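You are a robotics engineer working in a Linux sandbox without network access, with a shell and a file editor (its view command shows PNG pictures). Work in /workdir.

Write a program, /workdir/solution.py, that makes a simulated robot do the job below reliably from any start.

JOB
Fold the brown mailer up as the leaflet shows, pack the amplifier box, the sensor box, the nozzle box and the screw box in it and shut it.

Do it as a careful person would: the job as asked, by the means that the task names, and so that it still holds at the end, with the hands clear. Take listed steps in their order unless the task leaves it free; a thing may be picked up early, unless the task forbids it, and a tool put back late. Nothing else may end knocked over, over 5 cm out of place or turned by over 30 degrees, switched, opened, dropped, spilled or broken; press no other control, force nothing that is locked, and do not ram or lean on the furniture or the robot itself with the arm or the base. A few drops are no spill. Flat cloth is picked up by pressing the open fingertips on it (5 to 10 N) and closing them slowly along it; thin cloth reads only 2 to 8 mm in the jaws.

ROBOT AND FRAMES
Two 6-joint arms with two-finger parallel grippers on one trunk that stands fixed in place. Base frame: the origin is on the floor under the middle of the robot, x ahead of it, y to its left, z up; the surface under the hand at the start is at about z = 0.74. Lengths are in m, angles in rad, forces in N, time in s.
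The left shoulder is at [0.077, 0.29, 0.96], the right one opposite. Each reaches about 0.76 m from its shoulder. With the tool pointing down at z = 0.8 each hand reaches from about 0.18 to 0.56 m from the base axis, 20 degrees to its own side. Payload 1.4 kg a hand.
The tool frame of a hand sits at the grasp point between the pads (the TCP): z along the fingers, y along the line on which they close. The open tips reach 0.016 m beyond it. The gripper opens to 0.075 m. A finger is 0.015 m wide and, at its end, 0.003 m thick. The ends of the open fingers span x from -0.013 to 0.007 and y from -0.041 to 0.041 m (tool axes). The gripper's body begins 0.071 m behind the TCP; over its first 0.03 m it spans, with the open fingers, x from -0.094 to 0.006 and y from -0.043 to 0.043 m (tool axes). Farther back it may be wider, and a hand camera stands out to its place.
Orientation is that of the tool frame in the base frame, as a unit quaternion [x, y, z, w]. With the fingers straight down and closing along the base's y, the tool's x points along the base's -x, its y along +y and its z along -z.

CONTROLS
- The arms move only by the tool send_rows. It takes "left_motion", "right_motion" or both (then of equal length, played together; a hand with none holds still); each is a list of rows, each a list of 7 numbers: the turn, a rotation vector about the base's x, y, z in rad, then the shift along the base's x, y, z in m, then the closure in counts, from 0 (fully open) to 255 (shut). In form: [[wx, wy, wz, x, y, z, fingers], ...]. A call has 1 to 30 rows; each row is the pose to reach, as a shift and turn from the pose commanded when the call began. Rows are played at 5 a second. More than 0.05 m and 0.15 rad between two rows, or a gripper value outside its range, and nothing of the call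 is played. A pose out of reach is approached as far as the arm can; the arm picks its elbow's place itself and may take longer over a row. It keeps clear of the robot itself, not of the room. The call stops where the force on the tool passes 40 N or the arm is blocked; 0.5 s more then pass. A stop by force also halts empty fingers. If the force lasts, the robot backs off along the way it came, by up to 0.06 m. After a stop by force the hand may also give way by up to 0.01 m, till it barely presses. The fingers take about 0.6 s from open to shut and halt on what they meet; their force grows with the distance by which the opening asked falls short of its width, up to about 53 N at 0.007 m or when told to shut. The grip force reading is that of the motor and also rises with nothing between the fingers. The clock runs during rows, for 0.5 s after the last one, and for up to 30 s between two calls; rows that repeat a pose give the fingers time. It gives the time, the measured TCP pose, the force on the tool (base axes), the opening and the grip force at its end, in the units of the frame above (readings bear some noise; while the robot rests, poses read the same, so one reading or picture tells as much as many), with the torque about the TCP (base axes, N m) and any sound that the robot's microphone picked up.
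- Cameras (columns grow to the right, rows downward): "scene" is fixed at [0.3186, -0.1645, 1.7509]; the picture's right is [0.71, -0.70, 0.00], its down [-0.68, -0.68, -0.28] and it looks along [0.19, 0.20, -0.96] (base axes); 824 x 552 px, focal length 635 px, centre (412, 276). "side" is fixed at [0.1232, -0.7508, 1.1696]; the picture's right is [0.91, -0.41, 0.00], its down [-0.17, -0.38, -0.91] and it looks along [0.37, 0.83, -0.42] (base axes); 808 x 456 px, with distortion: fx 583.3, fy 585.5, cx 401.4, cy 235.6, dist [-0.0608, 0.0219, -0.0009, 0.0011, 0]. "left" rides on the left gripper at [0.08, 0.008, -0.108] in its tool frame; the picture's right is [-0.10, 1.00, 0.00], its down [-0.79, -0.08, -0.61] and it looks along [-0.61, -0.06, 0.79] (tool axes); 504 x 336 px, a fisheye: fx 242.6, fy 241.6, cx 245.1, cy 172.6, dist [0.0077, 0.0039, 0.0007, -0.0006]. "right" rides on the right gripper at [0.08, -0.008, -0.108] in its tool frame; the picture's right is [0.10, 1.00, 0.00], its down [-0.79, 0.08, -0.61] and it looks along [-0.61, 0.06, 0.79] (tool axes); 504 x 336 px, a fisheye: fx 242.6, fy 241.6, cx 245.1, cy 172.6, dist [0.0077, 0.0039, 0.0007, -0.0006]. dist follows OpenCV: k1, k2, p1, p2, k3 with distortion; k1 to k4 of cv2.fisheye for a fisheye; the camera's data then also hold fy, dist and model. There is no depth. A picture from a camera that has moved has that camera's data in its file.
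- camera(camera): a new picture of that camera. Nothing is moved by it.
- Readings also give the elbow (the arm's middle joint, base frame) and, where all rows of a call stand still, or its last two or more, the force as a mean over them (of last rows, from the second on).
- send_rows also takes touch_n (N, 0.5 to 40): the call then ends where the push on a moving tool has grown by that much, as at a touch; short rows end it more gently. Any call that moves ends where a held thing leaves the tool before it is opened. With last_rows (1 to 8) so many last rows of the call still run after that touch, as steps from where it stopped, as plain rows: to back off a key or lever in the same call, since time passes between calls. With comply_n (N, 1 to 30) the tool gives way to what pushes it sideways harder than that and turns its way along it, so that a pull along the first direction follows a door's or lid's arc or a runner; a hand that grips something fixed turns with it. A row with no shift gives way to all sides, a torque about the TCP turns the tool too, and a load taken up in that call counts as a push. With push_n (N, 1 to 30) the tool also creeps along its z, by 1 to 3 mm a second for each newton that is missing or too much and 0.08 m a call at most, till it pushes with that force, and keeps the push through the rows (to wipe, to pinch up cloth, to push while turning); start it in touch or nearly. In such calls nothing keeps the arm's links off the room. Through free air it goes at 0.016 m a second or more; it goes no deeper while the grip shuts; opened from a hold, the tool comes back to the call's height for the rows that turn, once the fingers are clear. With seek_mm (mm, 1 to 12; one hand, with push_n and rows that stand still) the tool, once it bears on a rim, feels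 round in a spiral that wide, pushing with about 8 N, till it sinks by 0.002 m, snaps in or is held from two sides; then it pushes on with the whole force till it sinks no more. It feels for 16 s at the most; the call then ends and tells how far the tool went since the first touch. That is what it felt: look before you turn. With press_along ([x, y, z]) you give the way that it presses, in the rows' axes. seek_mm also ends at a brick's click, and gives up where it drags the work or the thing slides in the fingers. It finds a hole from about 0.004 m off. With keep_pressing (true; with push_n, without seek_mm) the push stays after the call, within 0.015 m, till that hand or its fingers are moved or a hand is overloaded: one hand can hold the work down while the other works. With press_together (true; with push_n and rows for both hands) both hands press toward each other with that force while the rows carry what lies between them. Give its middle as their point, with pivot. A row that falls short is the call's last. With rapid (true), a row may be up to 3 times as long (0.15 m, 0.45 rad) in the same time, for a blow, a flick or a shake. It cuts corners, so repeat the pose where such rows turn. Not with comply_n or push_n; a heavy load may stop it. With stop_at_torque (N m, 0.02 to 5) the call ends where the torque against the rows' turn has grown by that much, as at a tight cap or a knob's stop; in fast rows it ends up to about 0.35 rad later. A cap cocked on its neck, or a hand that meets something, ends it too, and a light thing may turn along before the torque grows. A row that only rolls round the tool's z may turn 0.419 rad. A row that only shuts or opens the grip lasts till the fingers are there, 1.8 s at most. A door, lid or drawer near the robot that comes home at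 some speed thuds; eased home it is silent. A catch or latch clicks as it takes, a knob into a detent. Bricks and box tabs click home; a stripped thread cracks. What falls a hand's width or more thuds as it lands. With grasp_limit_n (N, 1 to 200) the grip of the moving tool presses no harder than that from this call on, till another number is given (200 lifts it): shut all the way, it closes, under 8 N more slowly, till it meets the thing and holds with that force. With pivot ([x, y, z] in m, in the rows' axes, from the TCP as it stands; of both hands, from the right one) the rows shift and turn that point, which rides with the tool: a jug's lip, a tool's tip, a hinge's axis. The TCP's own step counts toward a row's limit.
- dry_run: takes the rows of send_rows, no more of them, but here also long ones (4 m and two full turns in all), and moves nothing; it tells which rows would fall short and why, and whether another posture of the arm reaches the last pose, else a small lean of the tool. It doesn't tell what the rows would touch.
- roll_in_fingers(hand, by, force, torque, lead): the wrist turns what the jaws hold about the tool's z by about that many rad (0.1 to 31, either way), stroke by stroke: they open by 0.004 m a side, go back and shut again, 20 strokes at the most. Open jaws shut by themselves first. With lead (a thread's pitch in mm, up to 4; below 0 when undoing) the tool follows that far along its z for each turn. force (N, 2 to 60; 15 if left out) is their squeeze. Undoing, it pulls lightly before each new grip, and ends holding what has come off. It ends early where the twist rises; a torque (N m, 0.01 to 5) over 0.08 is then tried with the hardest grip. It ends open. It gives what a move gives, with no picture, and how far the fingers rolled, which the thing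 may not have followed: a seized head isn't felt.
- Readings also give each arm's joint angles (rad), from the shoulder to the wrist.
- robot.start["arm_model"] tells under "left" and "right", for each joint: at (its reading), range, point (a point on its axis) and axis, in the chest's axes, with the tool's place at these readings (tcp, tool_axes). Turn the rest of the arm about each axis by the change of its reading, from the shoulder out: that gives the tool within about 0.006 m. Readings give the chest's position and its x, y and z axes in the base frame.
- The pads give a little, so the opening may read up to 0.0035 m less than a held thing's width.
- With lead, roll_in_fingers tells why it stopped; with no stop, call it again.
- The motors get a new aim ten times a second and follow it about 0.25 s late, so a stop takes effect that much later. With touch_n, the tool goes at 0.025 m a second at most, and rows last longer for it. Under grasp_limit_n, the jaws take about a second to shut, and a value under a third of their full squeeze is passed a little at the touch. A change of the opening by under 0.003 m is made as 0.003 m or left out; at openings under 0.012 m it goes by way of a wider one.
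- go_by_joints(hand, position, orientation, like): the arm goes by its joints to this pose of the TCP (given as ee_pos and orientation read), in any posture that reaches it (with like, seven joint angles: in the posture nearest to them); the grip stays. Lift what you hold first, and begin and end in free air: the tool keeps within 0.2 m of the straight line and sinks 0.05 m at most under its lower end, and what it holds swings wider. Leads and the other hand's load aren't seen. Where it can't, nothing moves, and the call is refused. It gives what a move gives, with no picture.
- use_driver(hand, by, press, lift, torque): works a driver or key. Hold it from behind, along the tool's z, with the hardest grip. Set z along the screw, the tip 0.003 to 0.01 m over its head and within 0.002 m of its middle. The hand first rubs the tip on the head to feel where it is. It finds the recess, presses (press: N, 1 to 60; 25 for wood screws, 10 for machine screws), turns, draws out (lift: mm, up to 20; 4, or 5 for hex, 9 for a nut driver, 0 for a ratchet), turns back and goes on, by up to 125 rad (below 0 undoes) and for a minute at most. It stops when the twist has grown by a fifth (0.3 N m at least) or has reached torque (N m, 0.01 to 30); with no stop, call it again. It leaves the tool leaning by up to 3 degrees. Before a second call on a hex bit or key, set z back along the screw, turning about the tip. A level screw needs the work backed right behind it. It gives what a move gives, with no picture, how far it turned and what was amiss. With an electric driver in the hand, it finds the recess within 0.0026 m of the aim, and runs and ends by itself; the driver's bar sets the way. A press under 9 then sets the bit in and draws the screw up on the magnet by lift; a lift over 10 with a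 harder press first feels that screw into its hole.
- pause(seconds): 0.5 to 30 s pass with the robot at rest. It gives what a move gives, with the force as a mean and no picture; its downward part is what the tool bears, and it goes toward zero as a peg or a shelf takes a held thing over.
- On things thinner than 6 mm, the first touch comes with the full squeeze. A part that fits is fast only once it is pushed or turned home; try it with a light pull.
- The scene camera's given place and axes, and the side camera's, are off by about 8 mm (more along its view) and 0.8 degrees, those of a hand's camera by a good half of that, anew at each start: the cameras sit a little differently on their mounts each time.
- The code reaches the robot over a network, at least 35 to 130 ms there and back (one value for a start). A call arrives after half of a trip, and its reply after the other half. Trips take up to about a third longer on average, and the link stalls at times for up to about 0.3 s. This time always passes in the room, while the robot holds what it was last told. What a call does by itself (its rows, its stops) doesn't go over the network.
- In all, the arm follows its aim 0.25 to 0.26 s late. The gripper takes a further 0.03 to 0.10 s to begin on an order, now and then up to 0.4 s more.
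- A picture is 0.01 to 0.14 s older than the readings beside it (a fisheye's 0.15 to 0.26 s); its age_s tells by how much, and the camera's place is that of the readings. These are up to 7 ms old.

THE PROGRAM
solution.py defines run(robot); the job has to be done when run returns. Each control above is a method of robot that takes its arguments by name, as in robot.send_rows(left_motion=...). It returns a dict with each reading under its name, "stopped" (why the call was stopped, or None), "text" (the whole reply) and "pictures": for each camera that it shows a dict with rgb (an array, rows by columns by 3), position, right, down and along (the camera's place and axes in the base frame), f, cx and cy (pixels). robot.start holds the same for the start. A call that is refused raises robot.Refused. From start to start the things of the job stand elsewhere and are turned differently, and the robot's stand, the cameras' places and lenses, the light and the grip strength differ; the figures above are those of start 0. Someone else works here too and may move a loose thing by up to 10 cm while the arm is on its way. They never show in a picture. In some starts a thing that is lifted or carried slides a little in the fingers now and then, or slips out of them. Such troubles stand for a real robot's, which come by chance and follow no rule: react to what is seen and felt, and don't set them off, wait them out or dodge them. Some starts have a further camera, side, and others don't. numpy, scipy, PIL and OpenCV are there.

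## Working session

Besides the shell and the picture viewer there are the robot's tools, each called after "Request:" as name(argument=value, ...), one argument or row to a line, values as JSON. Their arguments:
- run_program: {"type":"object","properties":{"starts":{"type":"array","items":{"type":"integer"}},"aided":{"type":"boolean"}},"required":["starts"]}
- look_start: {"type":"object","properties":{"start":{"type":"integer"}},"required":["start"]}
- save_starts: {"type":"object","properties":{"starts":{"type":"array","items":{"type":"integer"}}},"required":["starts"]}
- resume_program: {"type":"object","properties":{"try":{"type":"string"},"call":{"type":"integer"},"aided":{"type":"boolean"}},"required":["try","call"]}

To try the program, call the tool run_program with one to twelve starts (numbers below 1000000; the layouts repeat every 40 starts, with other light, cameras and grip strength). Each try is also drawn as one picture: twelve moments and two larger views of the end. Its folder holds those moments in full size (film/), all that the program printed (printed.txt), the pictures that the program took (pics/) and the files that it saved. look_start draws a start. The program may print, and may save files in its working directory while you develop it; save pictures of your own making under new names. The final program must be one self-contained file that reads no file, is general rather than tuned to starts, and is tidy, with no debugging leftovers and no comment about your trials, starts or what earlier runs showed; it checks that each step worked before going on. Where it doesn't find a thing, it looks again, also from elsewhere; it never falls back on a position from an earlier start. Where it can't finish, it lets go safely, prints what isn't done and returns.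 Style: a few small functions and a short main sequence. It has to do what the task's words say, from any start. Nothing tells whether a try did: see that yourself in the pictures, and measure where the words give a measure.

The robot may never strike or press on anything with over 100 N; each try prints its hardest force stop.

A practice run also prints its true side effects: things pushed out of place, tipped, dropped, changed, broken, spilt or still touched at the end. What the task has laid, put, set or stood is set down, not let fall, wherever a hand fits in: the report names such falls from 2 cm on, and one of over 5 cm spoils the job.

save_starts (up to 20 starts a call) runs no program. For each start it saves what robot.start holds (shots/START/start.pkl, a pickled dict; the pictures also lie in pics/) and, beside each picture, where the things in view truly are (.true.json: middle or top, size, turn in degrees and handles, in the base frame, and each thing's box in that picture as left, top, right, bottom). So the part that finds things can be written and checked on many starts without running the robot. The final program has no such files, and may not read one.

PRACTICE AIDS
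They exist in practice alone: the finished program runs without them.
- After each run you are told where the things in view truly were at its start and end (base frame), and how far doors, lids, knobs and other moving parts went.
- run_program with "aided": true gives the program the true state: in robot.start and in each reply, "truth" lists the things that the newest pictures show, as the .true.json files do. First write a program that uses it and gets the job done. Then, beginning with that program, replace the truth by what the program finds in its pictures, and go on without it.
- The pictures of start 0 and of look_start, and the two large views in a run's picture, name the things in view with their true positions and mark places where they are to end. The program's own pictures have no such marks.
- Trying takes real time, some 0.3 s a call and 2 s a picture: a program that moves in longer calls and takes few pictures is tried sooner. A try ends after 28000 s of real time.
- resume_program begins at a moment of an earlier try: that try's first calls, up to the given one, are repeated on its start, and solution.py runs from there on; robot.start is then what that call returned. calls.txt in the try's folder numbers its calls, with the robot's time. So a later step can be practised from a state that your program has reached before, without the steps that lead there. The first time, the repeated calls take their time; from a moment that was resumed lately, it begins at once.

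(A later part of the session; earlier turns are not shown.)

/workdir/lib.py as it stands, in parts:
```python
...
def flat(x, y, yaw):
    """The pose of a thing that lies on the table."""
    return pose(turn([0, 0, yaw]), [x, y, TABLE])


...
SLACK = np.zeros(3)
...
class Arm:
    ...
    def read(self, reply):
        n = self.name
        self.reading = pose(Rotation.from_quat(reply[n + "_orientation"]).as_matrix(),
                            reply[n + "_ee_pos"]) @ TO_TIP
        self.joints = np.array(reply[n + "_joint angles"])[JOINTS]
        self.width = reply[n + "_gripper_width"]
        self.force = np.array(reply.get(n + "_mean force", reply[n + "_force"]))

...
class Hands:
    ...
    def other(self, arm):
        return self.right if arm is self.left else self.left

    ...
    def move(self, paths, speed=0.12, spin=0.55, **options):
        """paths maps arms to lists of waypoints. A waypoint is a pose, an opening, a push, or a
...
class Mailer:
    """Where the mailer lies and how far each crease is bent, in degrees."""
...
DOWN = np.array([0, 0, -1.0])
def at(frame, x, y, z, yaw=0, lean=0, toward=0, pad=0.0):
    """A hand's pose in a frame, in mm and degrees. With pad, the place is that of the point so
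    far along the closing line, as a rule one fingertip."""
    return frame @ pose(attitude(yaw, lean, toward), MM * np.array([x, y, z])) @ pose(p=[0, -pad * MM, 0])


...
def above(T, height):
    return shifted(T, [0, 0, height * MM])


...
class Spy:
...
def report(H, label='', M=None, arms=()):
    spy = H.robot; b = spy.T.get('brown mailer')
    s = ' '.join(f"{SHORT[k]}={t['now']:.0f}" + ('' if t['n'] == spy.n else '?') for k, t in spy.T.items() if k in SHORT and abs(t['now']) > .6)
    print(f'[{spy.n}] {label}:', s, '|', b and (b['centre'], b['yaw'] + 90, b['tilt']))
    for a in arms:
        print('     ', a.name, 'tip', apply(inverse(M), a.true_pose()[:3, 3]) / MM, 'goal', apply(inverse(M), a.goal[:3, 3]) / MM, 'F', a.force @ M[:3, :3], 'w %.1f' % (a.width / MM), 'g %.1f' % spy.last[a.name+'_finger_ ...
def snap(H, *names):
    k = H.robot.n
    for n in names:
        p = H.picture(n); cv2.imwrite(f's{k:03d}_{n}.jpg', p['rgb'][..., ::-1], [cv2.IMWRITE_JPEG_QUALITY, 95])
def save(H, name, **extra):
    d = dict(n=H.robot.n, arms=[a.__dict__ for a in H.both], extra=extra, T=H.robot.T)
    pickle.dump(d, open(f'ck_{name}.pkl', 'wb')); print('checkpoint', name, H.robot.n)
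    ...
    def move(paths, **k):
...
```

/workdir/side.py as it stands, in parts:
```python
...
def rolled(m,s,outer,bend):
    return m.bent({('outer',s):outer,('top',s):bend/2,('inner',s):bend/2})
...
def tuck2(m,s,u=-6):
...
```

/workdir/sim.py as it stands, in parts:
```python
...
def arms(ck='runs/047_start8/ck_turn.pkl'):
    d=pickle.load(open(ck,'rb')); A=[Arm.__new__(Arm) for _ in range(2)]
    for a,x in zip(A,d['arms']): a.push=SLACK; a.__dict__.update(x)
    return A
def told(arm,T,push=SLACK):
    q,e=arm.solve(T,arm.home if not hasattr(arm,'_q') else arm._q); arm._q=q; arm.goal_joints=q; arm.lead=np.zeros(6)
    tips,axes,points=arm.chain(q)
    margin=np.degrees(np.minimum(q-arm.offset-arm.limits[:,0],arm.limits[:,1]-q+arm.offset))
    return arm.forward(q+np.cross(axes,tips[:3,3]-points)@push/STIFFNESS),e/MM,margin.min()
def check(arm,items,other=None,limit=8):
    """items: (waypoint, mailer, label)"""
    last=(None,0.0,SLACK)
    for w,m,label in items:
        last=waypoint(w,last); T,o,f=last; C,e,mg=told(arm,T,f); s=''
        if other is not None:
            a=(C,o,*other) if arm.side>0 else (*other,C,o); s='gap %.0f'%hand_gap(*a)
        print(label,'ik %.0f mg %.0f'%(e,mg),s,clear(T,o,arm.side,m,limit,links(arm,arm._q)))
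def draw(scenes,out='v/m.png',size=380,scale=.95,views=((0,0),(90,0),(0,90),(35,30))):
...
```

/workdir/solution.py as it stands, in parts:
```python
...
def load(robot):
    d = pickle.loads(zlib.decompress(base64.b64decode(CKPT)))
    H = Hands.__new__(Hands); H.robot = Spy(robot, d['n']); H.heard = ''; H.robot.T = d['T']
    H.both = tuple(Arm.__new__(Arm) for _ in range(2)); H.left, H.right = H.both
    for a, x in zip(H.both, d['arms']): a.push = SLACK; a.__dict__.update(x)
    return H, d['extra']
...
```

```bash
cd /workdir; cat src/g_fold.py src/dev.py side.py exp.py mk.py sim.py t.py
```

```text
# ---------------------------------------------------------------- folding

DOWN = np.array([0, 0, -1.0])


def at(frame, x, y, z, yaw=0, lean=0, toward=0, pad=0.0):
    """A hand's pose in a frame, in mm and degrees. With pad, the place is that of the point so
    far along the closing line, as a rule one fingertip."""
    return frame @ pose(attitude(yaw, lean, toward), MM * np.array([x, y, z])) @ pose(p=[0, -pad * MM, 0])


def along(frame, *force):
    return frame[:3, :3] @ np.array(force, float)


def polar(radius, degrees):
    return radius * np.cos(np.radians(degrees)), radius * np.sin(np.radians(degrees))


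def turned(frame, degrees):
    return frame @ pose(turn([0, 0, np.radians(degrees)]))


def above(T, height):
    return shifted(T, [0, 0, height * MM])


def landing(T):
    """The last centimetre of a way down, in steps short enough for a soft touch."""
    return [above(T, height) for height in (14, 11, 8, 5, 2.5, 0)]


def edge_lift(R, side, shapes, panel, spot, squeeze, resistance):
    """The path on which an open hand's outer pad bears on a flat panel's edge and carries it up.
    shapes are the mailers that it passes through."""
    def hand(shape, out=0.0):
        return pose(R, shape.point(panel, *spot) + out * MM * shapes[0].outward(panel) - R[:, 1] * side * OPEN / 2)

    first, inward = shapes[0], -shapes[0].outward(panel)
    path = [(above(hand(first, 7), 50), OPEN), *landing(hand(first, 7)), 2 * DOWN,
            (hand(first), squeeze / 2 * inward + 2 * DOWN), (hand(first, -2), squeeze * inward + DOWN)]
    path += [(hand(shape, -2), resistance * shape.normal(panel) - squeeze * shape.outward(panel))
             for shape in shapes[1:]]
    return path + [(hand(shapes[-2], 8), SLACK), above(hand(shapes[-2], 35), 10)]


def hook(R, shape, panel, spot, depth, force):
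    """A waypoint for shut fingers that lean under a panel, their tips so far past a point of it."""
    flank = unit(-R[:, 2] + [0, 0, 0.25])
    outward = shape.outward(panel)
    level = unit(np.cross(np.cross([0, 0, 1], outward) if abs(outward[2]) < 0.99 else shape.normal(panel)[[1, 0, 2]] * [1, -1, 0], [0, 0, 1]))
    steep = shape.normal(panel)[2] < np.sqrt(1 - flank[2] ** 2)
    way = outward if steep else level * np.sqrt(1 - flank[2] ** 2) + [0, 0, flank[2]]
    tip = shape.point(panel, *spot) - depth * MM * way
    tip[2] = max(tip[2], TABLE + 0.002)
    return pose(R, tip), force * (shape.normal(panel) - 0.5 * (way - outward) @ [0, 0, 1] * outward)


def run_paths(hands, paths, speed=0.07):
    """Go to the paths' beginnings briskly and follow them with care."""
    return (hands.move({arm: path[:1] for arm, path in paths.items()}, speed=0.2)
            or hands.move({arm: path[1:] for arm, path in paths.items()}, speed=speed))


def press_path(T, push):
    return [(above(T, 70), SHUT), *landing(T), push]


def drag(hands, points, places, force=5):
    """Press each hand's shut fingers on a point of the mailer and take it through these places."""
    paths = {}
    for arm, point in points.items():
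        R = attitude(-90 * arm.side, 20, -90 * arm.side)
        track = [pose(R, apply(place, np.r_[point, CARD + MM])) for place in places]
        down = np.array([0, 0, -force])
        paths[arm] = [(above(track[0], 70), SHUT), *landing(track[0]), down]
        paths[arm] += [(B, down + 0.55 * force * unit(B[:3, 3] - A[:3, 3])) for A, B in zip(track, track[1:])]
        paths[arm] += [track[-1], down, SLACK, above(track[-1], 70)]
    hands.move({arm: path[:1] for arm, path in paths.items()}, speed=0.2)
    hands.move({arm: path[1:] for arm, path in paths.items()}, speed=0.08)


SPOTS = MM * np.array([(u, side * v) for u, v in ((-83, 115), (83, 115), (0, 135), (0, 180), (175, 105), (240, 50))
                       for side in (1, -1)])


def stroke(hands, mailer, goal, near, force=7):
    """Drag the flat blank toward a goal, turning it by 50 degrees at most. The fingers hold best
    on small panels far from the middle."""
    share = min(1, np.radians(50) / (gap(mailer, goal)[1] + 1e-9))
    places = [between(mailer, goal, t) for t in np.linspace(0, share, 7)]
    tracks = np.array([apply(place, np.c_[SPOTS, np.zeros(len(SPOTS))]) for place in places])
    beyond = np.maximum(0, near - tracks[..., 0].min(0)) + np.maximum(0, tracks[..., 0].max(0) - 0.56)
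    points = {arm: SPOTS[np.argmax((arm.side * tracks[..., 1]).min(0) - 10 * beyond)] for arm in hands.both}
    print([p / MM for p in points.values()])
    drag(hands, points, places, force)


def touch(shape, panel, spot, R, force=0, drag=0):
    """A waypoint on which shut fingers push a panel on, sliding toward its crease if there is drag."""
    return pose(R, shape.point(panel, *spot)), force * (shape.normal(panel) - drag * shape.outward(panel))
# ---- dev only
import pickle, base64, zlib
np.set_printoptions(precision=1, suppress=True, linewidth=200)
class Spy:
    def __init__(s, robot, n=0):
        s.r, s.n, s.start, s.Refused, s.T, s.log, s.last = robot, n, robot.start, robot.Refused, {}, [], robot.start
        s.note(robot.start)
    def note(s, r):
        for t in r.get('truth', []): s.T[t['name'].replace('brown mailer ', '')] = dict(t, n=s.n)
    def __getattr__(s, k):
        def f(**a):
            s.n += 1
            r = getattr(s.r, k)(**a); s.note(r)
            if 'left_force' in r: s.last = r
            if r.get('stopped'): print('  STOP', s.n, k, r['stopped'])
            odd = [l for l in r['text'].split('\n') if k != 'camera' and not l.startswith(('left_', 'right_', 'chest', 'time_s', 'left joints', 'right joints', 'stops so far'))]
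            if odd: print('  TXT', s.n, odd)
            return r
        return f
SHORT = {'front wall':'F','back wall':'B','lid':'lid','tuck flap':'flap'}
for _s in ('left','right'):
    for _a,_b in (('front ear','fe'),('back ear','be'),('outer wall','o'),('wall top','t'),('inner wall','i'),('lid wing','w')): SHORT[_s+' '+_a]=_s[0].upper()+_b
def true_mailer(spy):
    b = spy.T['brown mailer']; return flat(*b['centre'][:2], np.radians(b['yaw'] + 90))
def report(H, label='', M=None, arms=()):
    spy = H.robot; b = spy.T.get('brown mailer')
    s = ' '.join(f"{SHORT[k]}={t['now']:.0f}" + ('' if t['n'] == spy.n else '?') for k, t in spy.T.items() if k in SHORT and abs(t['now']) > .6)
    print(f'[{spy.n}] {label}:', s, '|', b and (b['centre'], b['yaw'] + 90, b['tilt']))
    for a in arms:
        print('     ', a.name, 'tip', apply(inverse(M), a.true_pose()[:3, 3]) / MM, 'goal', apply(inverse(M), a.goal[:3, 3]) / MM, 'F', a.force @ M[:3, :3], 'w %.1f' % (a.width / MM), 'g %.1f' % spy.last[a.name+'_finger_force'], 'rot %.1f' % np.degrees(gap(a.goal, a.true_pose())[1]))
def snap(H, *names):
    k = H.robot.n
    for n in names:
        p = H.picture(n); cv2.imwrite(f's{k:03d}_{n}.jpg', p['rgb'][..., ::-1], [cv2.IMWRITE_JPEG_QUALITY, 95])
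def save(H, name, **extra):
    d = dict(n=H.robot.n, arms=[a.__dict__ for a in H.both], extra=extra, T=H.robot.T)
    pickle.dump(d, open(f'ck_{name}.pkl', 'wb')); print('checkpoint', name, H.robot.n)
def load(robot):
    d = pickle.loads(zlib.decompress(base64.b64decode(CKPT)))
    H = Hands.__new__(Hands); H.robot = Spy(robot, d['n']); H.heard = ''; H.robot.T = d['T']
    H.both = tuple(Arm.__new__(Arm) for _ in range(2)); H.left, H.right = H.both
    for a, x in zip(H.both, d['arms']): a.push = SLACK; a.__dict__.update(x)
    return H, d['extra']
def trace(H, M, cuts, cams=(), minlen=4):
    """Split the next long moves at these waypoint numbers and report."""
    def move(paths, **k):
        n = max(map(len, paths.values()))
        if n < minlen: return Hands.move(H, paths, **k)
        cs = [0] + [c for c in cuts if c < n] + [n]
        for a, b in zip(cs, cs[1:]):
            r = Hands.move(H, {arm: p[a:b] or [arm.goal] for arm, p in paths.items()}, **k)
            if cams: snap(H, *cams)
            report(H, 'wp%d' % b, M, list(paths))
            if r: return r
    H.move = move
def untrace(H): H.__dict__.pop('move', None)
KEYS = {'F':'front','B':'back','lid':'lid','flap':'flap'}
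for _s,_g in (('L',1),('R',-1)):
    for _a,_b in (('fe','front ear'),('be','back ear'),('o','outer'),('t','top'),('i','inner'),('w','wing')): KEYS[_s+_a]=(_b,_g)
def truth(H, *cams):
    snap(H, *(cams or ('scene','side'))); spy=H.robot
    return Mailer(true_mailer(spy), {KEYS[SHORT[k]]: t['now'] for k, t in spy.T.items() if k in SHORT})
def astride(side, inward, forward):
    return turn([-side*np.radians(inward),0,0]) @ attitude(0,forward,0)
def rolled(m,s,outer,bend):
    return m.bent({('outer',s):outer,('top',s):bend/2,('inner',s):bend/2})
def edge_lift(R, side, shapes, panel, spot, crease, squeeze):
    def hand(shape, out=0.0):
        return pose(R, shape.point(panel, *spot) + out * MM * shape.outward(panel) - R[:, 1] * side * OPEN / 2)
    first, inward = shapes[0], -shapes[0].outward(panel)
    path = [(above(hand(first, 7), 50), OPEN), *landing(hand(first, 7)), 3 * DOWN,
            (hand(first), 0.6 * squeeze * inward + 3 * DOWN), (hand(first, -2), squeeze * inward + 2 * DOWN)]
    path += [(hand(shape, -2), squeeze * unit((crease - shape.point(panel, *spot)) * [1, 1, 0.6])) for shape in shapes[1:]]
    return path + [SLACK, hand(shapes[3], 25)]
def lift_path(m,s):
    shapes=[rolled(m,s,a-min(.3*a,8),2*min(.3*a,8)) for a in (0,4,9,15,22,30,38,46)]
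    return edge_lift(m.place[:3,:3]@astride(s,6,12),s,shapes,('inner',s),(-8,s*214.5),m.point('floor',-8,s*93,1.5),8.5)
def tuck_path(m,s,u=0):
    W=m.place
    def hand(outer,bend,r,opening,inward,f_in=0,f_down=0,forward=25):
        R=W[:3,:3]@astride(s,inward,forward); sh=rolled(m,s,outer,bend)
        p=sh.point(('inner',s),u,s*(158.1+r))
        return pose(R,p+R[:,1]*s*opening*MM/2),opening*MM,along(W,0,-s*f_in,-f_down)
    A=[(10,0,90,0,55,0,0,10),(2,0,70,0,58,0,0,10),(2,0,35,0,58,0,0,10),(20,10,35,0,58,.5,-1.5,15),(45,15,38,0,55,1.5,-1.2,20),(70,20,40,30,50,2,0),(88,30,40,55,50,3.5,1),(90,65,42,60,42,3,4),(90,90,42,56,26,1.5,4.5),(90,120,42,46,6,1,4.5),(90,145,42,35,3,1.5,3.5),(90,165,42,22,3,2,2),(90,180,42,5,3,2,2)]
    return [hand(*a) for a in A],[a[:2] for a in A]
def holder(m,s): return pose(m.place[:3,:3]@astride(-s,21,25),m.point('floor',-4,0,4))
def brace_path(m,s):
    hand=lambda z: at(m.place,0,-s*82,z+4.6,-86*s,50,94*s)
    return [(hand(110),OPEN),hand(72),hand(66),hand(61),6*DOWN,(hand(57),.055,9*DOWN),(hand(51),.038,11*DOWN),(hand(46),.024,12*DOWN)]
def tuck2(m,s,u=-6):
    W=m.place
    def hand(outer,bend,r,opening,inward,f_in=0,f_down=0,forward=40):
        R=W[:3,:3]@astride(s,inward,forward); sh=rolled(m,s,outer,bend)
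        p=sh.point(('inner',s),u,s*(158.1+r))
        return pose(R,p+R[:,1]*s*opening*MM/2),opening*MM,along(W,0,-s*f_in,-f_down)
    A=[(40,50,50,70,45),(56,80,42,65,40),(75,80,42,62,35,1.5,1.5),(90,85,42,58,28,2,3),(90,100,42,54,18,1.5,4),(90,120,42,46,6,1,4.5),(90,145,42,35,3,1.5,3.5),(90,165,42,22,3,2,2),(90,180,42,5,3,2,2)]
    return [hand(*a) for a in A],[a[:2] for a in A]
def astride(side, inward, forward):
    return turn([-side*np.radians(inward),0,0]) @ attitude(0,forward,0)
def rolled(m,s,outer,bend):
    return m.bent({('outer',s):outer,('top',s):bend/2,('inner',s):bend/2})
def edge_lift(R, side, shapes, panel, spot, crease, squeeze):
    def hand(shape, out=0.0):
        return pose(R, shape.point(panel, *spot) + out * MM * shape.outward(panel) - R[:, 1] * side * OPEN / 2)
    first, inward = shapes[0], -shapes[0].outward(panel)
    path = [(above(hand(first, 7), 50), OPEN), *landing(hand(first, 7)), 3 * DOWN,
            (hand(first), 0.6 * squeeze * inward + 3 * DOWN), (hand(first, -2), squeeze * inward + 2 * DOWN)]
    path += [(hand(shape, -2), squeeze * unit((crease - shape.point(panel, *spot)) * [1, 1, 0.6])) for shape in shapes[1:]]
    return path + [SLACK, hand(shapes[3], 25)]
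def lift_path(m,s):
    shapes=[rolled(m,s,a-min(.3*a,8),2*min(.3*a,8)) for a in (0,4,9,15,22,30,38,46)]
    return edge_lift(m.place[:3,:3]@astride(s,6,12),s,shapes,('inner',s),(-8,s*214.5),m.point('floor',-8,s*93,1.5),8.5)
def tuck_path(m,s,u=0):
    W=m.place
    def hand(outer,bend,r,opening,inward,f_in=0,f_down=0,forward=25):
        R=W[:3,:3]@astride(s,inward,forward); sh=rolled(m,s,outer,bend)
        p=sh.point(('inner',s),u,s*(158.1+r))
        return pose(R,p+R[:,1]*s*opening*MM/2),opening*MM,along(W,0,-s*f_in,-f_down)
    A=[(10,0,90,0,55,0,0,10),(2,0,70,0,58,0,0,10),(2,0,35,0,58,0,0,10),(20,10,35,0,58,.5,-1.5,15),(45,15,38,0,55,1.5,-1.2,20),(70,20,40,30,50,2,0),(88,30,40,55,50,3.5,1),(90,65,42,60,42,3,4),(90,90,42,56,26,1.5,4.5),(90,120,42,46,6,1,4.5),(90,145,42,35,3,1.5,3.5),(90,165,42,22,3,2,2),(90,180,42,5,3,2,2)]
    return [hand(*a) for a in A],[a[:2] for a in A]
def holder(m,s): return pose(m.place[:3,:3]@astride(-s,21,25),m.point('floor',-4,0,4))
def brace_path(m,s):
    hand=lambda z: at(m.place,0,-s*82,z+4.6,-86*s,50,94*s)
    return [(hand(110),OPEN),hand(72),hand(66),hand(61),6*DOWN,(hand(57),.055,9*DOWN),(hand(51),.038,11*DOWN),(hand(46),.024,12*DOWN)]
def tuck2(m,s,u=-6):
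    W=m.place
    def hand(outer,bend,r,opening,inward,f_in=0,f_down=0,forward=40):
        R=W[:3,:3]@astride(s,inward,forward); sh=rolled(m,s,outer,bend)
        p=sh.point(('inner',s),u,s*(158.1+r))
        return pose(R,p+R[:,1]*s*opening*MM/2),opening*MM,along(W,0,-s*f_in,-f_down)
    A=[(40,50,50,70,45),(56,80,42,65,40),(75,80,42,62,35,1.5,1.5),(90,85,42,58,28,2,3),(90,100,42,54,18,1.5,4),(90,120,42,46,6,1,4.5),(90,145,42,35,3,1.5,3.5),(90,165,42,22,3,2,2),(90,180,42,5,3,2,2)]
    return [hand(*a) for a in A],[a[:2] for a in A]
def run(robot):
    H,X=load(robot); L,R=H.both; cam=X['cam']; m=Mailer(X['M'])
    lid,fr=R,L; W=turned(m.place,-90*lid.side); v=0
    att=lambda a,lean: W[:3,:3]@attitude(0,lean,-90*a.side)
    u=m.place[:3,0]
    run_paths(H,{fr:press_path(pose(att(fr,58),m.point('floor',0,v,4)),15*DOWN+5*u)})
    shapes=[m.bent({'back':min(a*.3,5),'lid':a-min(a*.3,5),'flap':min(a*.3,7)}) for a in [0,3,7,12,18,24,30,36,40]]
    hinge=m.point('back',54,v,1.5)
    P=edge_lift(att(lid,7),lid.side,shapes,'flap',(270,0),hinge,10.5)
    run_paths(H,{lid:P[:10]}); H.move({lid:P[10:]},speed=.1); snap(H,'right'); report(H,'released',W)
    Rr=att(lid,60); up=-lid.side*Rr[:,1]
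    jaw=lambda uu: pose(Rr,m.point('floor',uu,0,2)+up*.0275)
    H.move({lid:[(above(jaw(294),45),.055),above(jaw(294),22),*landing(jaw(294)),jaw(242)],fr:[15*DOWN]},speed=.08); snap(H,'side'); report(H,'under',W,[R])
    def swing(b,l,f=1):
        s=m.bent({'back':b,'lid':l}); return pose(att(lid,90-b-l),s.point('flap',237,0,1.5)),f*(3*s.normal('flap')+2*s.outward('flap'))
    H.move({lid:[(swing(0,28,0)[0],.015),SHUT,swing(0,28,0)]},speed=.08); snap(H,'side'); report(H,'pinched',W,[R])
    H.move({lid:[swing(15,20),swing(30,12),swing(50,5)]},speed=.1); snap(H,'side'); report(H,'50',W,[R])
    H.move({lid:[swing(75,0),swing(100,-3)]},speed=.1); snap(H,'side'); report(H,'100',W,[L,R])
    H.move({lid:[swing(75,0,0),swing(55,2,0),.05,swing(55,2,0)[0]@pose(p=[0,0,-.07])]},speed=.1); snap(H,'side'); report(H,'let go',W)
    def st(phi,r,lean,F,mu=0):
        c,s=polar(1,phi); return pose(att(lid,lean),hinge+r*MM*(c*u-s*DOWN)),F*(-s*u-c*DOWN-mu*(c*u-s*DOWN))
    H.move({lid:[(st(35,250,50,0)[0],SHUT),st(15,170,60,0),st(30,55,60,0)],fr:[15*DOWN+4*u]},speed=.15)
    H.move({lid:[st(50,50,60,2),st(70,50,60,5),st(88,50,58,7),st(100,50,52,8),st(115,50,42,8,.2),st(132,50,30,8,.45)]},speed=.12); snap(H,'side'); report(H,'132',W,[R])
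    save(H,'132',M=m.place,cam=cam)
    H.move({fr:[SLACK,fr.goal@pose(p=[0,0,-.04]),fr.goal@pose(p=[0,0,-.19])]}); snap(H,'side'); report(H,'left',W,[R])
    for S in ([st(140,50,25,10,.45),st(148,50,20,13,.4)],[st(156,50,18,16,.3)],[st(164,50,15,19,.2)]):
        H.move({lid:S},speed=.05); snap(H,'side'); report(H,'flat',W,[R])
    H.move({lid:[st(150,50,22,3),st(130,50,35,0),st(105,60,45,0),st(80,90,55,0),st(55,130,55,0)]},speed=.12); park(H); snap(H,'side','scene'); report(H,'done',W)
    save(H,'B',M=m.place,cam=cam)
# usage: mk.py exp.py [checkpoint.pkl]
import sys,glob,base64,zlib,pickle
s=''.join(open(f).read() for f in sorted(glob.glob('/workdir/src/[a-z]_*.py')))
open('/workdir/lib.py','w').write(s+open('/workdir/src/dev.py').read())
if len(sys.argv)>1:
    s+=open('/workdir/src/dev.py').read()
    if len(sys.argv)>2:
        b=open(sys.argv[2],'rb').read(); s+=f"CKPT={base64.b64encode(zlib.compress(b))!r}\n"; print('resume at call',pickle.loads(b)['n'])
    s+=open(sys.argv[1]).read(); compile(s,'s','exec'); open('/workdir/solution.py','w').write(s)
from lib import *
from scipy.spatial import ConvexHull
import pickle, itertools
def _box(x,y,z): return np.array(list(itertools.product(x,y,z)),float)
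def _cyl(c,r,z): return np.array([(c+r*np.cos(a),r*np.sin(a),k) for a in np.arange(8)*np.pi/4 for k in z])
def solids(opening,side):
    out={}
    secs=[(0,-6,1.5),(-25,-27,5.5),(-52,-50,16),(-60,-68,20),(-72,-94,24),(-87,-94,24)]
    for s in (1,-1):
        for i,(a,b) in enumerate(zip(secs,secs[1:])):
            out[f'f{"+-"[s<0]}{i}']=np.array([(x,s*(opening/MM/2+y),z) for z,x0,t in (a,b) for x in (x0,5) for y in (0,t)])
    out['body']=_box((-94,6),(-43,43),(-87,-117)); out['wrist']=_cyl(-44,30,(-117,-215))
    out['cam']=_box((66,98),(8*side-14,8*side+14),(-116,-152)); out['rod']=np.r_[_box((-20,),(-5,5),(-145,-158)),_box((70,),(8*side-5,8*side+5),(-126,-138))]
    return out
_c={}
def hulls(opening,side):
    k=(round(opening,4),side)
    if k not in _c: _c[k]={n:(p*MM,ConvexHull(p*MM).equations) for n,p in solids(opening,side).items()}
    return _c[k]
def _grid(poly,step=3):
    poly=np.array(poly,float); lo,hi=poly.min(0),poly.max(0)
    P=[(u,v) for u in np.arange(lo[0],hi[0],step*2) for v in np.arange(lo[1],hi[1],step*2) if within(poly*MM,np.array([u,v])*MM)>0]
    for a,b in zip(poly,np.roll(poly,-1,0)): P+=list(np.linspace(a,b,int(np.linalg.norm(b-a)/step)+2))
    return np.c_[np.array(P),np.full(len(P),1.5)]*MM
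GRID={n:_grid(p[3]) for n,p in PANELS.items()}
NAME={v:k for k,v in KEYS.items()}|{'floor':'floor'}
def sd(T,opening,side,P):
    Q=apply(inverse(T),P); best=(9,'')
    for n,(p,e) in hulls(opening,side).items():
        d=(Q@e[:,:3].T+e[:,3]).max(1).min()
        if d<best[0]: best=(d,n)
    return best
def links(arm,q):
    T,ax,pt=arm.chain(q); pt=pt+arm.base; c=pt[4]-.0395*ax[4]
    return {'motor':(c+.04*ax[4],c+.075*ax[4],.036),'link':(pt[3],pt[4],.036),'fore':(pt[2],pt[3],.04)}
def seg(P,a,b):
    t=np.clip((P-a)@(b-a)/((b-a)@(b-a)),0,1); return np.linalg.norm(P-a-t[:,None]*(b-a),axis=1).min()
def clear(T,opening,side,m,limit=8,extra={}):
    r={}
    for n in PANELS:
        P=apply(m.frame(n),GRID[n]); d,w=min([sd(T,opening,side,P)]+[(seg(P,a,b)-rad,k) for k,(a,b,rad) in extra.items()]); d=d/MM-1.5
        if d<limit: r[NAME[n]]=f'{d:.0f}{w}'
    d,w=min((apply(T,p)[:,2].min()-TABLE,n) for n,(p,e) in hulls(opening,side).items())
    if d/MM<limit: r['table']=f'{d/MM:.0f}{w}'
    return r
def cloud(T,opening,side):
    P=[]
    for p,e in hulls(opening,side).values():
        for a,b in itertools.combinations(p,2): P+=list(np.linspace(a,b,4))
    return apply(T,np.array(P))
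def hand_gap(A,a,B,b): return min(sd(A,a,1,cloud(B,b,-1)),sd(B,b,-1,cloud(A,a,1)))[0]/MM
def arms(ck='runs/047_start8/ck_turn.pkl'):
    d=pickle.load(open(ck,'rb')); A=[Arm.__new__(Arm) for _ in range(2)]
    for a,x in zip(A,d['arms']): a.push=SLACK; a.__dict__.update(x)
    return A
def told(arm,T,push=SLACK):
    q,e=arm.solve(T,arm.home if not hasattr(arm,'_q') else arm._q); arm._q=q; arm.goal_joints=q; arm.lead=np.zeros(6)
    tips,axes,points=arm.chain(q)
    margin=np.degrees(np.minimum(q-arm.offset-arm.limits[:,0],arm.limits[:,1]-q+arm.offset))
    return arm.forward(q+np.cross(axes,tips[:3,3]-points)@push/STIFFNESS),e/MM,margin.min()
def check(arm,items,other=None,limit=8):
    """items: (waypoint, mailer, label)"""
    last=(None,0.0,SLACK)
    for w,m,label in items:
        last=waypoint(w,last); T,o,f=last; C,e,mg=told(arm,T,f); s=''
        if other is not None:
            a=(C,o,*other) if arm.side>0 else (*other,C,o); s='gap %.0f'%hand_gap(*a)
        print(label,'ik %.0f mg %.0f'%(e,mg),s,clear(T,o,arm.side,m,limit,links(arm,arm._q)))
def draw(scenes,out='v/m.png',size=380,scale=.95,views=((0,0),(90,0),(0,90),(35,30))):
    rows=[]
    for m,hs in scenes:
        row=[]
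        for az,el in views:
            img=np.full((size,size,3),255,np.uint8); a,e=np.radians([az,el])
            look=np.array([np.cos(a)*np.cos(e),np.sin(a)*np.cos(e),-np.sin(e)]); right=np.array([np.sin(a),-np.cos(a),0]); down=np.cross(look,right)
            c=m.place[:3,3]+[0,0,.08]; pr=lambda P: np.int32(np.c_[(P-c)@right,(P-c)@down]/MM*scale+size/2)
            for n,p in PANELS.items(): cv2.polylines(img,[pr(apply(m.frame(n),np.c_[np.array(p[3]),np.full(len(p[3]),1.5)]*MM))],True,(30,90,170),1,cv2.LINE_AA)
            for T,o,s in hs:
                for p,_ in hulls(o,s).values(): cv2.polylines(img,[cv2.convexHull(pr(apply(T,p)))],True,(200,60,0) if s>0 else (0,130,0),1,cv2.LINE_AA)
            row.append(img)
        rows.append(np.hstack(row))
    cv2.imwrite(out,np.vstack(rows))
from sim import *
exec(open('side.py').read())
L,R=arms()
m=Mailer(flat(.399,-.003,np.radians(-3)),{'front':90,'back':90,'lid':10}|{(e,s):88 for e in ('front ear','back ear') for s in (1,-1)})
P=brace_path(m,1)
check(R,[(w,m,'brace') for w in P]); C=told(R,P[-1][0],P[-1][2])[0]
P,S=tuck2(m,1)
check(L,[(w,rolled(m,1,*st),str(st)) for w,st in zip(P,S)],(C,0.024))
```

View /workdir/start0/pics/000_scene.png

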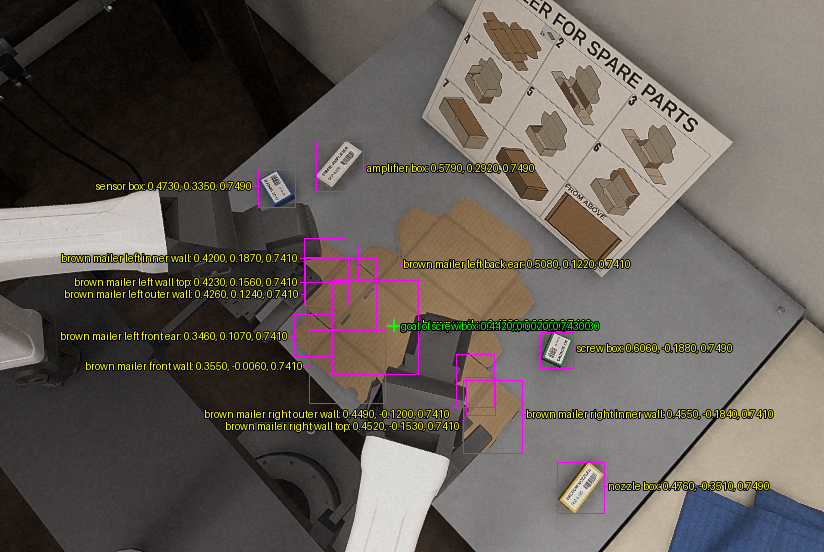

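```bash
cd /workdir; awk '/^def run\(robot\)/{f=1} f' runs/053_start8/solution.py; cat runs/053_start8/printed.txt | cut -c1-260; ls runs/053_start8; python3 - <<'E'
import json
d=json.load(open('shots/8/pics/000_scene.true.json')) if __import__('os').path.exists('shots/8/pics/000_scene.true.json') else None
import glob
if d is None: d=json.load(open(glob.glob('shots/8/**/*scene*.true.json',recursive=True)[0]))
for t in (d if isinstance(d,list) else d['things']): 
    if 'left' in t['name'] or 'front wall' in t['name'] or t['name']=='brown mailer': print(t)
E
```

```text
def run(robot):
    H,X=load(robot); L,R=H.both; cam=X['cam']; m=Mailer(X['M'],{'front':60,'back':64,'lid':10}); W=m.place
    arm=L; s=arm.side; hold=H.other(arm)
    P=brace_path(m,s); H.move({hold:P[:1]},speed=.2); H.move({hold:P[1:5]},speed=.05); snap(H,'side','scene',hold.name); report(H,'on ears',W,[hold])
    H.move({hold:P[5:]},speed=.05); snap(H,'side','scene',hold.name); report(H,'braced',W,[hold])
    P=tuck2(m,s)[0]
    H.move({arm:[(above(P[0][0],30),P[0][1]),P[0]]},speed=.2); save(H,'braced',M=m.place,cam=cam)
    for i,j in ((1,4),(4,6),(6,7),(7,9)):
        H.move({arm:P[i:j]},speed=.08); snap(H,'side','scene',arm.name); report(H,'tuck%d'%j,W,[arm])
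    H.move({arm:[SLACK,.04,arm.goal@pose(p=[0,0,-.08])],hold:[SLACK,SLACK,above(hold.goal,60)]},speed=.1)
    park(H); m=truth(H); report(H,'sides')
    save(H,'sides',M=m.place,cam=cam)
[184] on ears: Lfe=78? Lt=18? Li=64? Lo=56? F=61 Lbe=76? B=65 Rfe=78 Lw=1? Ro=1 lid=10 Rbe=77 | ([0.396, -0.009, 0.741], -4.0, 0)
      right tip [ -3.2 -84.6  59.5] goal [  0.  -82.   65.6] F [ 3.6 -1.9  6. ] w 74.3 g 0.2 rot 1.5
[188] braced: Lfe=78? Lt=18? Li=64? Lo=56? F=85 Lbe=76? B=84 Rfe=79 Lw=1? lid=9 Rbe=77 | ([0.395, -0.009, 0.741], -3.0, 0)
      right tip [ -5.3 -85.5  46.2] goal [  0.  -82.   50.6] F [-4.3 -1.7 15. ] w 23.1 g 0.0 rot 1.7
checkpoint braced 189
[193] tuck4: Lfe=89 Lt=24 Li=80 Lo=86 F=85? Lbe=89 B=84? Rfe=80 Lw=1? lid=9? Rbe=78 | ([0.395, -0.009, 0.742], -3.0, 0)
      left tip [-15.1  73.1  47.3] goal [-6.  72.5 56.2] F [-2.5  3.2  3. ] w 57.3 g 0.7 rot 2.2
[197] tuck6: Lfe=89 Lt=34 Li=103 Lo=86 F=85? Lbe=89 B=84? Rfe=80 Lw=1? lid=9? Rbe=77 | ([0.395, -0.009, 0.741], -3.0, 0)
      left tip [-19.8  74.9  28.8] goal [-6.  73.1 40.9] F [-5.3  5.1  2.6] w 43.7 g 0.2 rot 3.1
[201] tuck7: Lfe=89 Lt=37 Li=113 Lo=88 F=85? Lbe=89 B=84? Rfe=79 Lw=1? lid=9? Rbe=77 | ([0.395, -0.009, 0.741], -3.0, 0)
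      left tip [-17.8  78.6  17.8] goal [-6.  78.9 27.2] F [-3.   2.8  2.5] w 34.7 g 0.6 rot 2.9
[205] tuck9: Lfe=90 Lt=57 Li=122 Lo=90 F=85? Lbe=90 B=84? Rfe=79 Lw=1? lid=9? Rbe=77 | ([0.395, -0.009, 0.741], -4.0, 0)
      left tip [-14.   90.   12.4] goal [-6.  87.4 17.5] F [-1.3  0.3  4.6] w 8.8 g 29.1 rot 1.9
[209] sides: Lfe=78 Lt=26 Li=68 Lo=56 F=80? Lbe=88? B=84? Rfe=74 Lw=1? Ri=1 Rt=1 Ro=1 lid=9? Rbe=72 | ([0.355, -0.014, 0.794], -4.0, 74)
checkpoint sides 209
calls.txt
ck_braced.pkl
ck_sides.pkl
film
film.png
pics
printed.txt
s181_right.jpg
s181_scene.jpg
s181_side.jpg
s185_right.jpg
s185_scene.jpg
s185_side.jpg
s190_left.jpg
s190_scene.jpg
s190_side.jpg
s194_left.jpg
s194_scene.jpg
s194_side.jpg
s198_left.jpg
s198_scene.jpg
s198_side.jpg
s202_left.jpg
s202_scene.jpg
s202_side.jpg
s207_scene.jpg
s207_side.jpg
solution.py
{'name': 'brown mailer', 'centre': [0.401, 0.007, 0.741], 'size': [0.186, 0.108, 0.003], 'yaw': -88.0, 'tilt': 0, 'foot_top_z': [0.74, 0.743], 'box': [294, 287, 429, 384]}
{'name': 'brown mailer left front ear', 'centre': [0.315, 0.118, 0.741], 'handles': [[0.319, 0.137, 0.741]], 'moves': 'turns', 'axis': [1.0, 0.03, 0.0], 'pivot': [0.314, 0.094, 0.741], 'now': -0.0, 'shut_open': [90.0, 0.0], 'box': [257, 348, 295, 388]}
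{'name': 'brown mailer left wall top', 'centre': [0.396, 0.162, 0.741], 'moves': 'turns', 'axis': [1.0, 0.03, 0.0], 'pivot': [0.396, 0.158, 0.741], 'now': 0.0, 'shut_open': [90.0, 0.0], 'box': [255, 279, 279, 341]}
{'name': 'brown mailer left inner wall', 'centre': [0.395, 0.194, 0.741], 'handles': [[0.394, 0.214, 0.741]], 'moves': 'turns', 'axis': [1.0, 0.03, 0.0], 'pivot': [0.396, 0.165, 0.741], 'now': 0.0, 'shut_open': [90.0, 0.0], 'box': [228, 274, 275, 340]}
{'name': 'brown mailer left outer wall', 'centre': [0.397, 0.13, 0.741], 'moves': 'turns', 'axis': [1.0, 0.03, 0.0], 'pivot': [0.398, 0.1, 0.741], 'now': -0.0, 'shut_open': [90.0, 0.0], 'box': [258, 278, 315, 353]}
{'name': 'brown mailer front wall', 'centre': [0.318, 0.005, 0.741], 'moves': 'turns', 'axis': [-0.03, 1.0, 0.0], 'pivot': [0.347, 0.005, 0.741], 'now': 0.0, 'shut_open': [90.0, 0.0], 'box': [284, 353, 409, 420]}
{'name': 'brown mailer left back ear', 'centre': [0.479, 0.123, 0.741], 'handles': [[0.474, 0.141, 0.741]], 'moves': 'turns', 'axis': [1.0, 0.03, 0.0], 'pivot': [0.482, 0.1, 0.741], 'now': 0.0, 'shut_open': [90.0, 0.0], 'box': [288, 253, 327, 286]}
{'name': 'brown mailer left lid wing', 'centre': [0.562, 0.115, 0.741], 'handles': [[0.573, 0.135, 0.741]], 'moves': 'turns', 'axis': [1.0, 0.03, 0.0], 'pivot': [0.561, 0.094, 0.741], 'now': 0.0, 'shut_open': [90.0, 0.0], 'box': [312, 201, 349, 254]}
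```

```bash
cd /workdir; cat > t.py <<'E'
from sim import *
exec(open('side.py').read())
L,R=arms()
m=Mailer(flat(.399,-.003,np.radians(-3)),{'front':90,'back':90,'lid':10}|{(e,s):88 for e in ('front ear','back ear') for s in (1,-1)})
P,S=tuck2(m,1); C=told(L,P[-1][0],P[-1][2])[0]
m2=rolled(m,1,90,180)
for yaw,lean,tw in ((-86,50,94),(-86,60,90),(-70,50,70),(0,55,80),(0,55,60),(90,50,90),(90,40,70)):
    for u in (15,30):
        T=at(m.place,u,90,63,yaw,lean,tw)
        check(R,[((T,0.,15*DOWN),m2,str((yaw,lean,tw,u)))],(C,.009))
draw([(m2,[(P[-1][0],.009,1),(at(m.place,20,90,63,-86,50,94),0,-1)])])
E
python3 t.py
```

```text
(-86, 50, 94, 15) ik 20 mg 1 gap -3 {'B': '-10body', 'lid': '-19wrist', 'flap': '-20fore', 'Lbe': '6f+0', 'Rw': '-20wrist', 'Lo': '3f+0', 'Lt': '-2f+0', 'Li': '-2f+0'}
(-86, 50, 94, 30) ik 19 mg 1 gap -0 {'B': '-10body', 'lid': '-28wrist', 'flap': '-16wrist', 'Lbe': '3f+0', 'Rw': '-25wrist', 'Lo': '3f+0', 'Lt': '-2f+0', 'Li': '-2f+0'}
(-86, 60, 90, 15) ik 26 mg 1 gap 4 {'floor': '3f-3', 'B': '-11body', 'lid': '-15motor', 'flap': '-19fore', 'Lbe': '5f+0', 'Rw': '-15motor', 'Lo': '3f+0', 'Lt': '-2f+0', 'Li': '-2f+0'}
(-86, 60, 90, 30) ik 24 mg 1 gap 11 {'floor': '3f-3', 'B': '-16body', 'lid': '-18wrist', 'flap': '-14fore', 'Lbe': '3f+0', 'Rw': '-20wrist', 'Lo': '3f+0', 'Lt': '-2f+0', 'Li': '-2f+0'}
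(-70, 50, 70, 15) ik 5 mg 1 gap -8 {'B': '0f+3', 'lid': '-15body', 'flap': '-21link', 'Lbe': '7f+0', 'Rw': '4motor', 'Lo': '3f+0', 'Lt': '-2f-0', 'Li': '-2f-0'}
(-70, 50, 70, 30) ik 4 mg 1 gap -10 {'B': '-4f+4', 'lid': '-19motor', 'flap': '-34link', 'Lbe': '3f-0', 'Rw': '-7motor', 'Lo': '3f+0', 'Lt': '-2f-0', 'Li': '-2f-0'}
(0, 55, 80, 15) ik 0 mg 52 gap 31 {'lid': '-29wrist', 'flap': '-36link', 'Lbe': '6f+0', 'Rw': '-6motor', 'Lo': '2f+0', 'Lt': '1f-0', 'Li': '1f-0'}
(0, 55, 80, 30) ik 0 mg 51 gap 31 {'lid': '-18motor', 'flap': '-30link', 'Lbe': '3f-0', 'Lw': '3f+0', 'Rw': '-4motor', 'Lo': '2f+0', 'Lt': '1f-0', 'Li': '1f-0'}
(0, 55, 60, 15) ik 0 mg 60 gap 27 {'lid': '-16body', 'flap': '-16body', 'Lo': '1f+0', 'Lt': '0f-0', 'Li': '1f-0'}
(0, 55, 60, 30) ik 0 mg 63 gap 31 {'lid': '-16body', 'flap': '-23link', 'Lbe': '2f-0', 'Lw': '7f+0', 'Lo': '1f+0', 'Lt': '0f-0', 'Li': '0f-0'}
(90, 50, 90, 15) ik 0 mg 52 gap -10 {'lid': '-16body', 'flap': '-30motor', 'Lbe': '6f-0', 'Lw': '-1f-3', 'Rw': '7cam', 'Lo': '3f+0', 'Lt': '-2f-0', 'Li': '-2f-0'}
(90, 50, 90, 30) ik 0 mg 51 gap -4 {'B': '1cam', 'lid': '-16body', 'flap': '-32motor', 'Lbe': '4f+0', 'Lw': '-7f-3', 'Rw': '-5cam', 'Lo': '3f+0', 'Lt': '-2f-0', 'Li': '-2f-0'}
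(90, 40, 70, 15) ik 0 mg 73 gap -13 {'lid': '-0body', 'flap': '-1body', 'Lo': '3f+0', 'Lt': '-1f+0', 'Li': '-1f+0'}
(90, 40, 70, 30) ik 0 mg 72 gap -14 {'lid': '-14body', 'flap': '-15body', 'Lbe': '4f+0', 'Lw': '1f-3', 'Lo': '3f+0', 'Lt': '-1f+0', 'Li': '-1f+0'}
```

```bash
cd /workdir; cat side.py > exp.py; cat >> exp.py <<'E'
def run(robot):
    H,X=load(robot); L,R=H.both; cam=X['cam']; m=Mailer(X['M'],{'front':60,'back':64,'lid':10}); W=m.place
    arm=L; s=arm.side; hold=H.other(arm)
    hand=lambda z: at(m.place,0,-s*82,z+4.6,-86*s,50,94*s)
    H.move({hold:[4*DOWN,(hand(52),.04,4*DOWN),(hand(60),.066,3*DOWN),(hand(58),10*DOWN),(hand(56),.058,17*DOWN),(hand(55),.05,19*DOWN)]},speed=.05); snap(H,'side','scene',hold.name); report(H,'braced',W,[hold])
    P=tuck2(m,s)[0]
    for i,j in ((1,4),(4,7),(7,9)):
        H.move({arm:P[i:j]},speed=.08); snap(H,'side','scene',arm.name); report(H,'tuck%d'%j,W,[arm])
    save(H,'tucked',M=m.place,cam=cam)
    H.move({arm:[(.0085,10*DOWN),(above(arm.goal,-4),14*DOWN)]},speed=.03); snap(H,'side','scene',arm.name); report(H,'down',W,[arm])
    H.move({arm:[SLACK,.012,.03]},speed=.03); snap(H,'side','scene',arm.name); report(H,'open',W,[arm])
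E
python3 mk.py exp.py runs/053_start8/ck_braced.pkl
```

```text
resume at call 189
```

Request:
resume_program(
  try="053_start8",
  call=189,
  aided=true,
)

```text
start 8: the program ran to its end; ended at 326 s after 24 calls; force stops 0; side effects: parcel left side is still touched; parcel left inner is still touched; parcel right front ear is still touched; parcel right back ear is still touched; picture: runs/057_start8/film.png
truly, at the start (base frame, m): brown mailer middle [0.401, 0.007, 0.741], turned -88.0 degrees; amplifier box middle [0.462, 0.265, 0.749], turned 133.0 degrees; brown mailer inside top [0.405, 0.007, 0.743], turned -88.0 degrees; sensor box middle [0.324, 0.325, 0.749], turned 123.0 degrees; nozzle box middle [0.532, -0.334, 0.749], turned -128.0 degrees; screw box middle [0.513, -0.239, 0.749], turned -66.0 degrees; brown mailer left front ear middle [0.315, 0.118, 0.741], turned to -0.0 degrees (shut 90.0, open 0.0); brown mailer left wall top middle [0.396, 0.162, 0.741], turned to 0.0 degrees (shut 90.0, open 0.0); brown mailer left inner wall middle [0.395, 0.194, 0.741], turned to 0.0 degrees (shut 90.0, open 0.0); brown mailer left outer wall middle [0.397, 0.13, 0.741], turned to -0.0 degrees (shut 90.0, open 0.0); brown mailer front wall middle [0.318, 0.005, 0.741], turned to 0.0 degrees (shut 90.0, open 0.0); brown mailer left back ear middle [0.479, 0.123, 0.741], turned to 0.0 degrees (shut 90.0, open 0.0); brown mailer back wall middle [0.484, 0.01, 0.741], turned to -0.0 degrees (shut 90.0, open 0.0); blue t-shirt middle [0.478, -0.602, 0.73], its own corners (two of the hem, then the upper outer ends) [[0.555, -0.418, 0.722], [0.627, -0.493, 0.722], [0.454, -0.602, 0.733], [0.508, -0.618, 0.729]], the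 middle of its top edge [0.684, -0.715, 0.732], 29% lying open; brown mailer right front ear middle [0.322, -0.109, 0.741], turned to -0.0 degrees (shut 90.0, open 0.0); brown mailer left lid wing middle [0.562, 0.115, 0.741], turned to 0.0 degrees (shut 90.0, open 0.0)
truly, at the end (base frame, m): brown mailer middle [0.405, -0.006, 0.741], turned -96.0 degrees; amplifier box middle [0.463, 0.229, 0.749], turned 143.0 degrees; brown mailer inside top [0.409, -0.007, 0.743], turned -96.0 degrees; sensor box middle [0.324, 0.325, 0.749], turned 123.0 degrees; nozzle box middle [0.532, -0.334, 0.749], turned -128.0 degrees; screw box middle [0.515, -0.232, 0.749], turned -66.0 degrees; brown mailer left inner wall middle [0.412, 0.058, 0.797], turned to 118.2 degrees (shut 90.0, open 0.0); brown mailer left wall top middle [0.414, 0.084, 0.803], turned to -12.1 degrees (shut 90.0, open 0.0); brown mailer left front ear middle [0.37, 0.071, 0.772], turned to 133.8 degrees (shut 90.0, open 0.0); brown mailer left outer wall middle [0.414, 0.085, 0.771], turned to 92.5 degrees (shut 90.0, open 0.0); brown mailer right front ear middle [0.357, -0.101, 0.773], turned to 68.0 degrees (shut 90.0, open 0.0); brown mailer right back ear middle [0.435, -0.106, 0.775], turned to 74.5 degrees (shut 90.0, open 0.0); brown mailer left back ear middle [0.454, 0.076, 0.775], turned to 97.5 degrees (shut 90.0, open 0.0); brown mailer right outer wall middle [0.392, -0.128, 0.742], turned to 0.6 degrees (shut 90.0, open 0.0); brown mailer front wall middle [0.346, 0.0, 0.77], turned to 79.2 degrees (shut 90.0, open 0.0); brown mailer right wall top middle [0.388, -0.16, 0.742], turned to 0.3 degrees (shut 90.0, open 0.0)
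truly, parts that move: brown mailer left front ear turns from 90 (shut) to 0 (open) degrees: -0 at the start, -0 to 135.9 on the way, 133.8 at the end; brown mailer left wall top turns from 90 (shut) to 0 (open) degrees: 0 at the start, -12.1 to 18.5 on the way, -12.1 at the end; brown mailer left inner wall turns from 90 (shut) to 0 (open) degrees: 0 at the start, 0 to 118.2 on the way, 118.2 at the end; brown mailer left outer wall turns from 90 (shut) to 0 (open) degrees: -0 at the start, -0 to 92.7 on the way, 92.5 at the end; brown mailer front wall turns from 90 (shut) to 0 (open) degrees: 0 at the start, 0 to 85.1 on the way, 79.2 at the end; brown mailer left back ear turns from 90 (shut) to 0 (open) degrees: 0 at the start, 0 to 98 on the way, 97.5 at the end; brown mailer back wall turns from 90 (shut) to 0 (open) degrees: -0 at the start, -0 to 84.1 on the way, 84.1 at the end; brown mailer right front ear turns from 90 (shut) to 0 (open) degrees: -0 at the start, -0 to 79.5 on the way, 68 at the end
[193] braced: Lfe=78 Lt=18 Li=64 Lo=49 F=85? Lbe=76 B=84? Rfe=78 Lw=1? lid=9? Rbe=76 | ([0.397, -0.006, 0.742], -2.0, 0)
      right tip [ -5.4 -85.4  52.4] goal [  0.  -82.   59.6] F [-0.  -1.1 22. ] w 49.6 g 0.1 rot 2.7
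[197] tuck4: Lfe=88 Lt=18 Li=92 Lo=71 F=85? Lbe=82 B=84? Rfe=77 Lw=1? lid=9? Rbe=76 | ([0.397, -0.006, 0.741], -2.0, 0)
      left tip [-14.   83.2  45.6] goal [-6.  72.5 56.2] F [-4.4  5.6  5. ] w 56.9 g 4.3 rot 3.1
[201] tuck7: Lfe=136 Lt=-10 Li=116 Lo=92 F=79 Lbe=97 B=84? Rfe=70 Lw=1? lid=9? Rbe=74 | ([0.401, -0.006, 0.741], -4.0, 0)
      left tip [-6.3 68.8 38.9] goal [-6.  78.9 27.2] F [-9.3  7.5 16.1] w 54.8 g 51.6 rot 4.0
[205] tuck9: Lfe=136 Lt=-12 Li=118 Lo=93 F=79 Lbe=98 B=84? Rfe=68 Lw=1? lid=9? Rbe=74 | ([0.404, -0.006, 0.741], -6.0, 0)
      left tip [-0.5 70.4 37.6] goal [-6.  87.4 17.5] F [-7.   1.3 18.5] w 54.8 g 51.0 rot 4.0
checkpoint tucked 205
[209] down: Lfe=135 Lt=-12 Li=118 Lo=92 F=79 Lbe=98 B=84? Rfe=68 Lw=1? lid=9? Rbe=74 | ([0.404, -0.006, 0.741], -6.0, 0)
      left tip [-6.9 73.4 28.4] goal [-6.  87.4 13.5] F [-8.4  0.3 30. ] w 54.8 g 51.0 rot 3.3
[213] open: Lfe=134 Lt=-12 Li=118 Lo=92 F=79 Lbe=98 B=84? Rfe=68 Lw=1? lid=9? Rbe=74 | ([0.405, -0.006, 0.741], -6.0, 0)
      left tip [ 0.6 72.5 37.5] goal [-6.  87.4 13.5] F [-8.9  2.3 18.9] w 54.8 g 50.7 rot 4.1
```

```bash
cd /workdir/runs/057_start8; python3 ../../mont.py 3 520 s190_side.jpg s194_side.jpg s198_side.jpg s190_scene.jpg s194_left.jpg s198_left.jpg; ls ../../v/m.png v/m.png 2>/dev/null; cat ../../mont.py
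```

```text
../../v/m.png
import sys,glob
from PIL import Image, ImageDraw
def mont(files,out,cols=3,w=560,crop=None):
    ims=[Image.open(f).convert('RGB') for f in files]
    if crop: ims=[m.crop(crop) for m in ims]
    h=max(int(m.height*w/m.width) for m in ims)
    W=Image.new('RGB',(cols*w,-(-len(ims)//cols)*h))
    for i,(m,f) in enumerate(zip(ims,files)):
        m=m.resize((w,int(m.height*w/m.width)),Image.LANCZOS); ImageDraw.Draw(m).text((4,4),f.split('/')[-1],fill=(255,255,0))
        W.paste(m,((i%cols)*w,(i//cols)*h))
    W.save(out)
if __name__=='__main__':
    cols=int(sys.argv[1]); w=int(sys.argv[2]); a=sys.argv[3:]; crop=None
    if ',' in a[0]: crop=tuple(map(int,a[0].split(','))); a=a[1:]
    mont(a,'/workdir/v/m.png',cols,w,crop)
```

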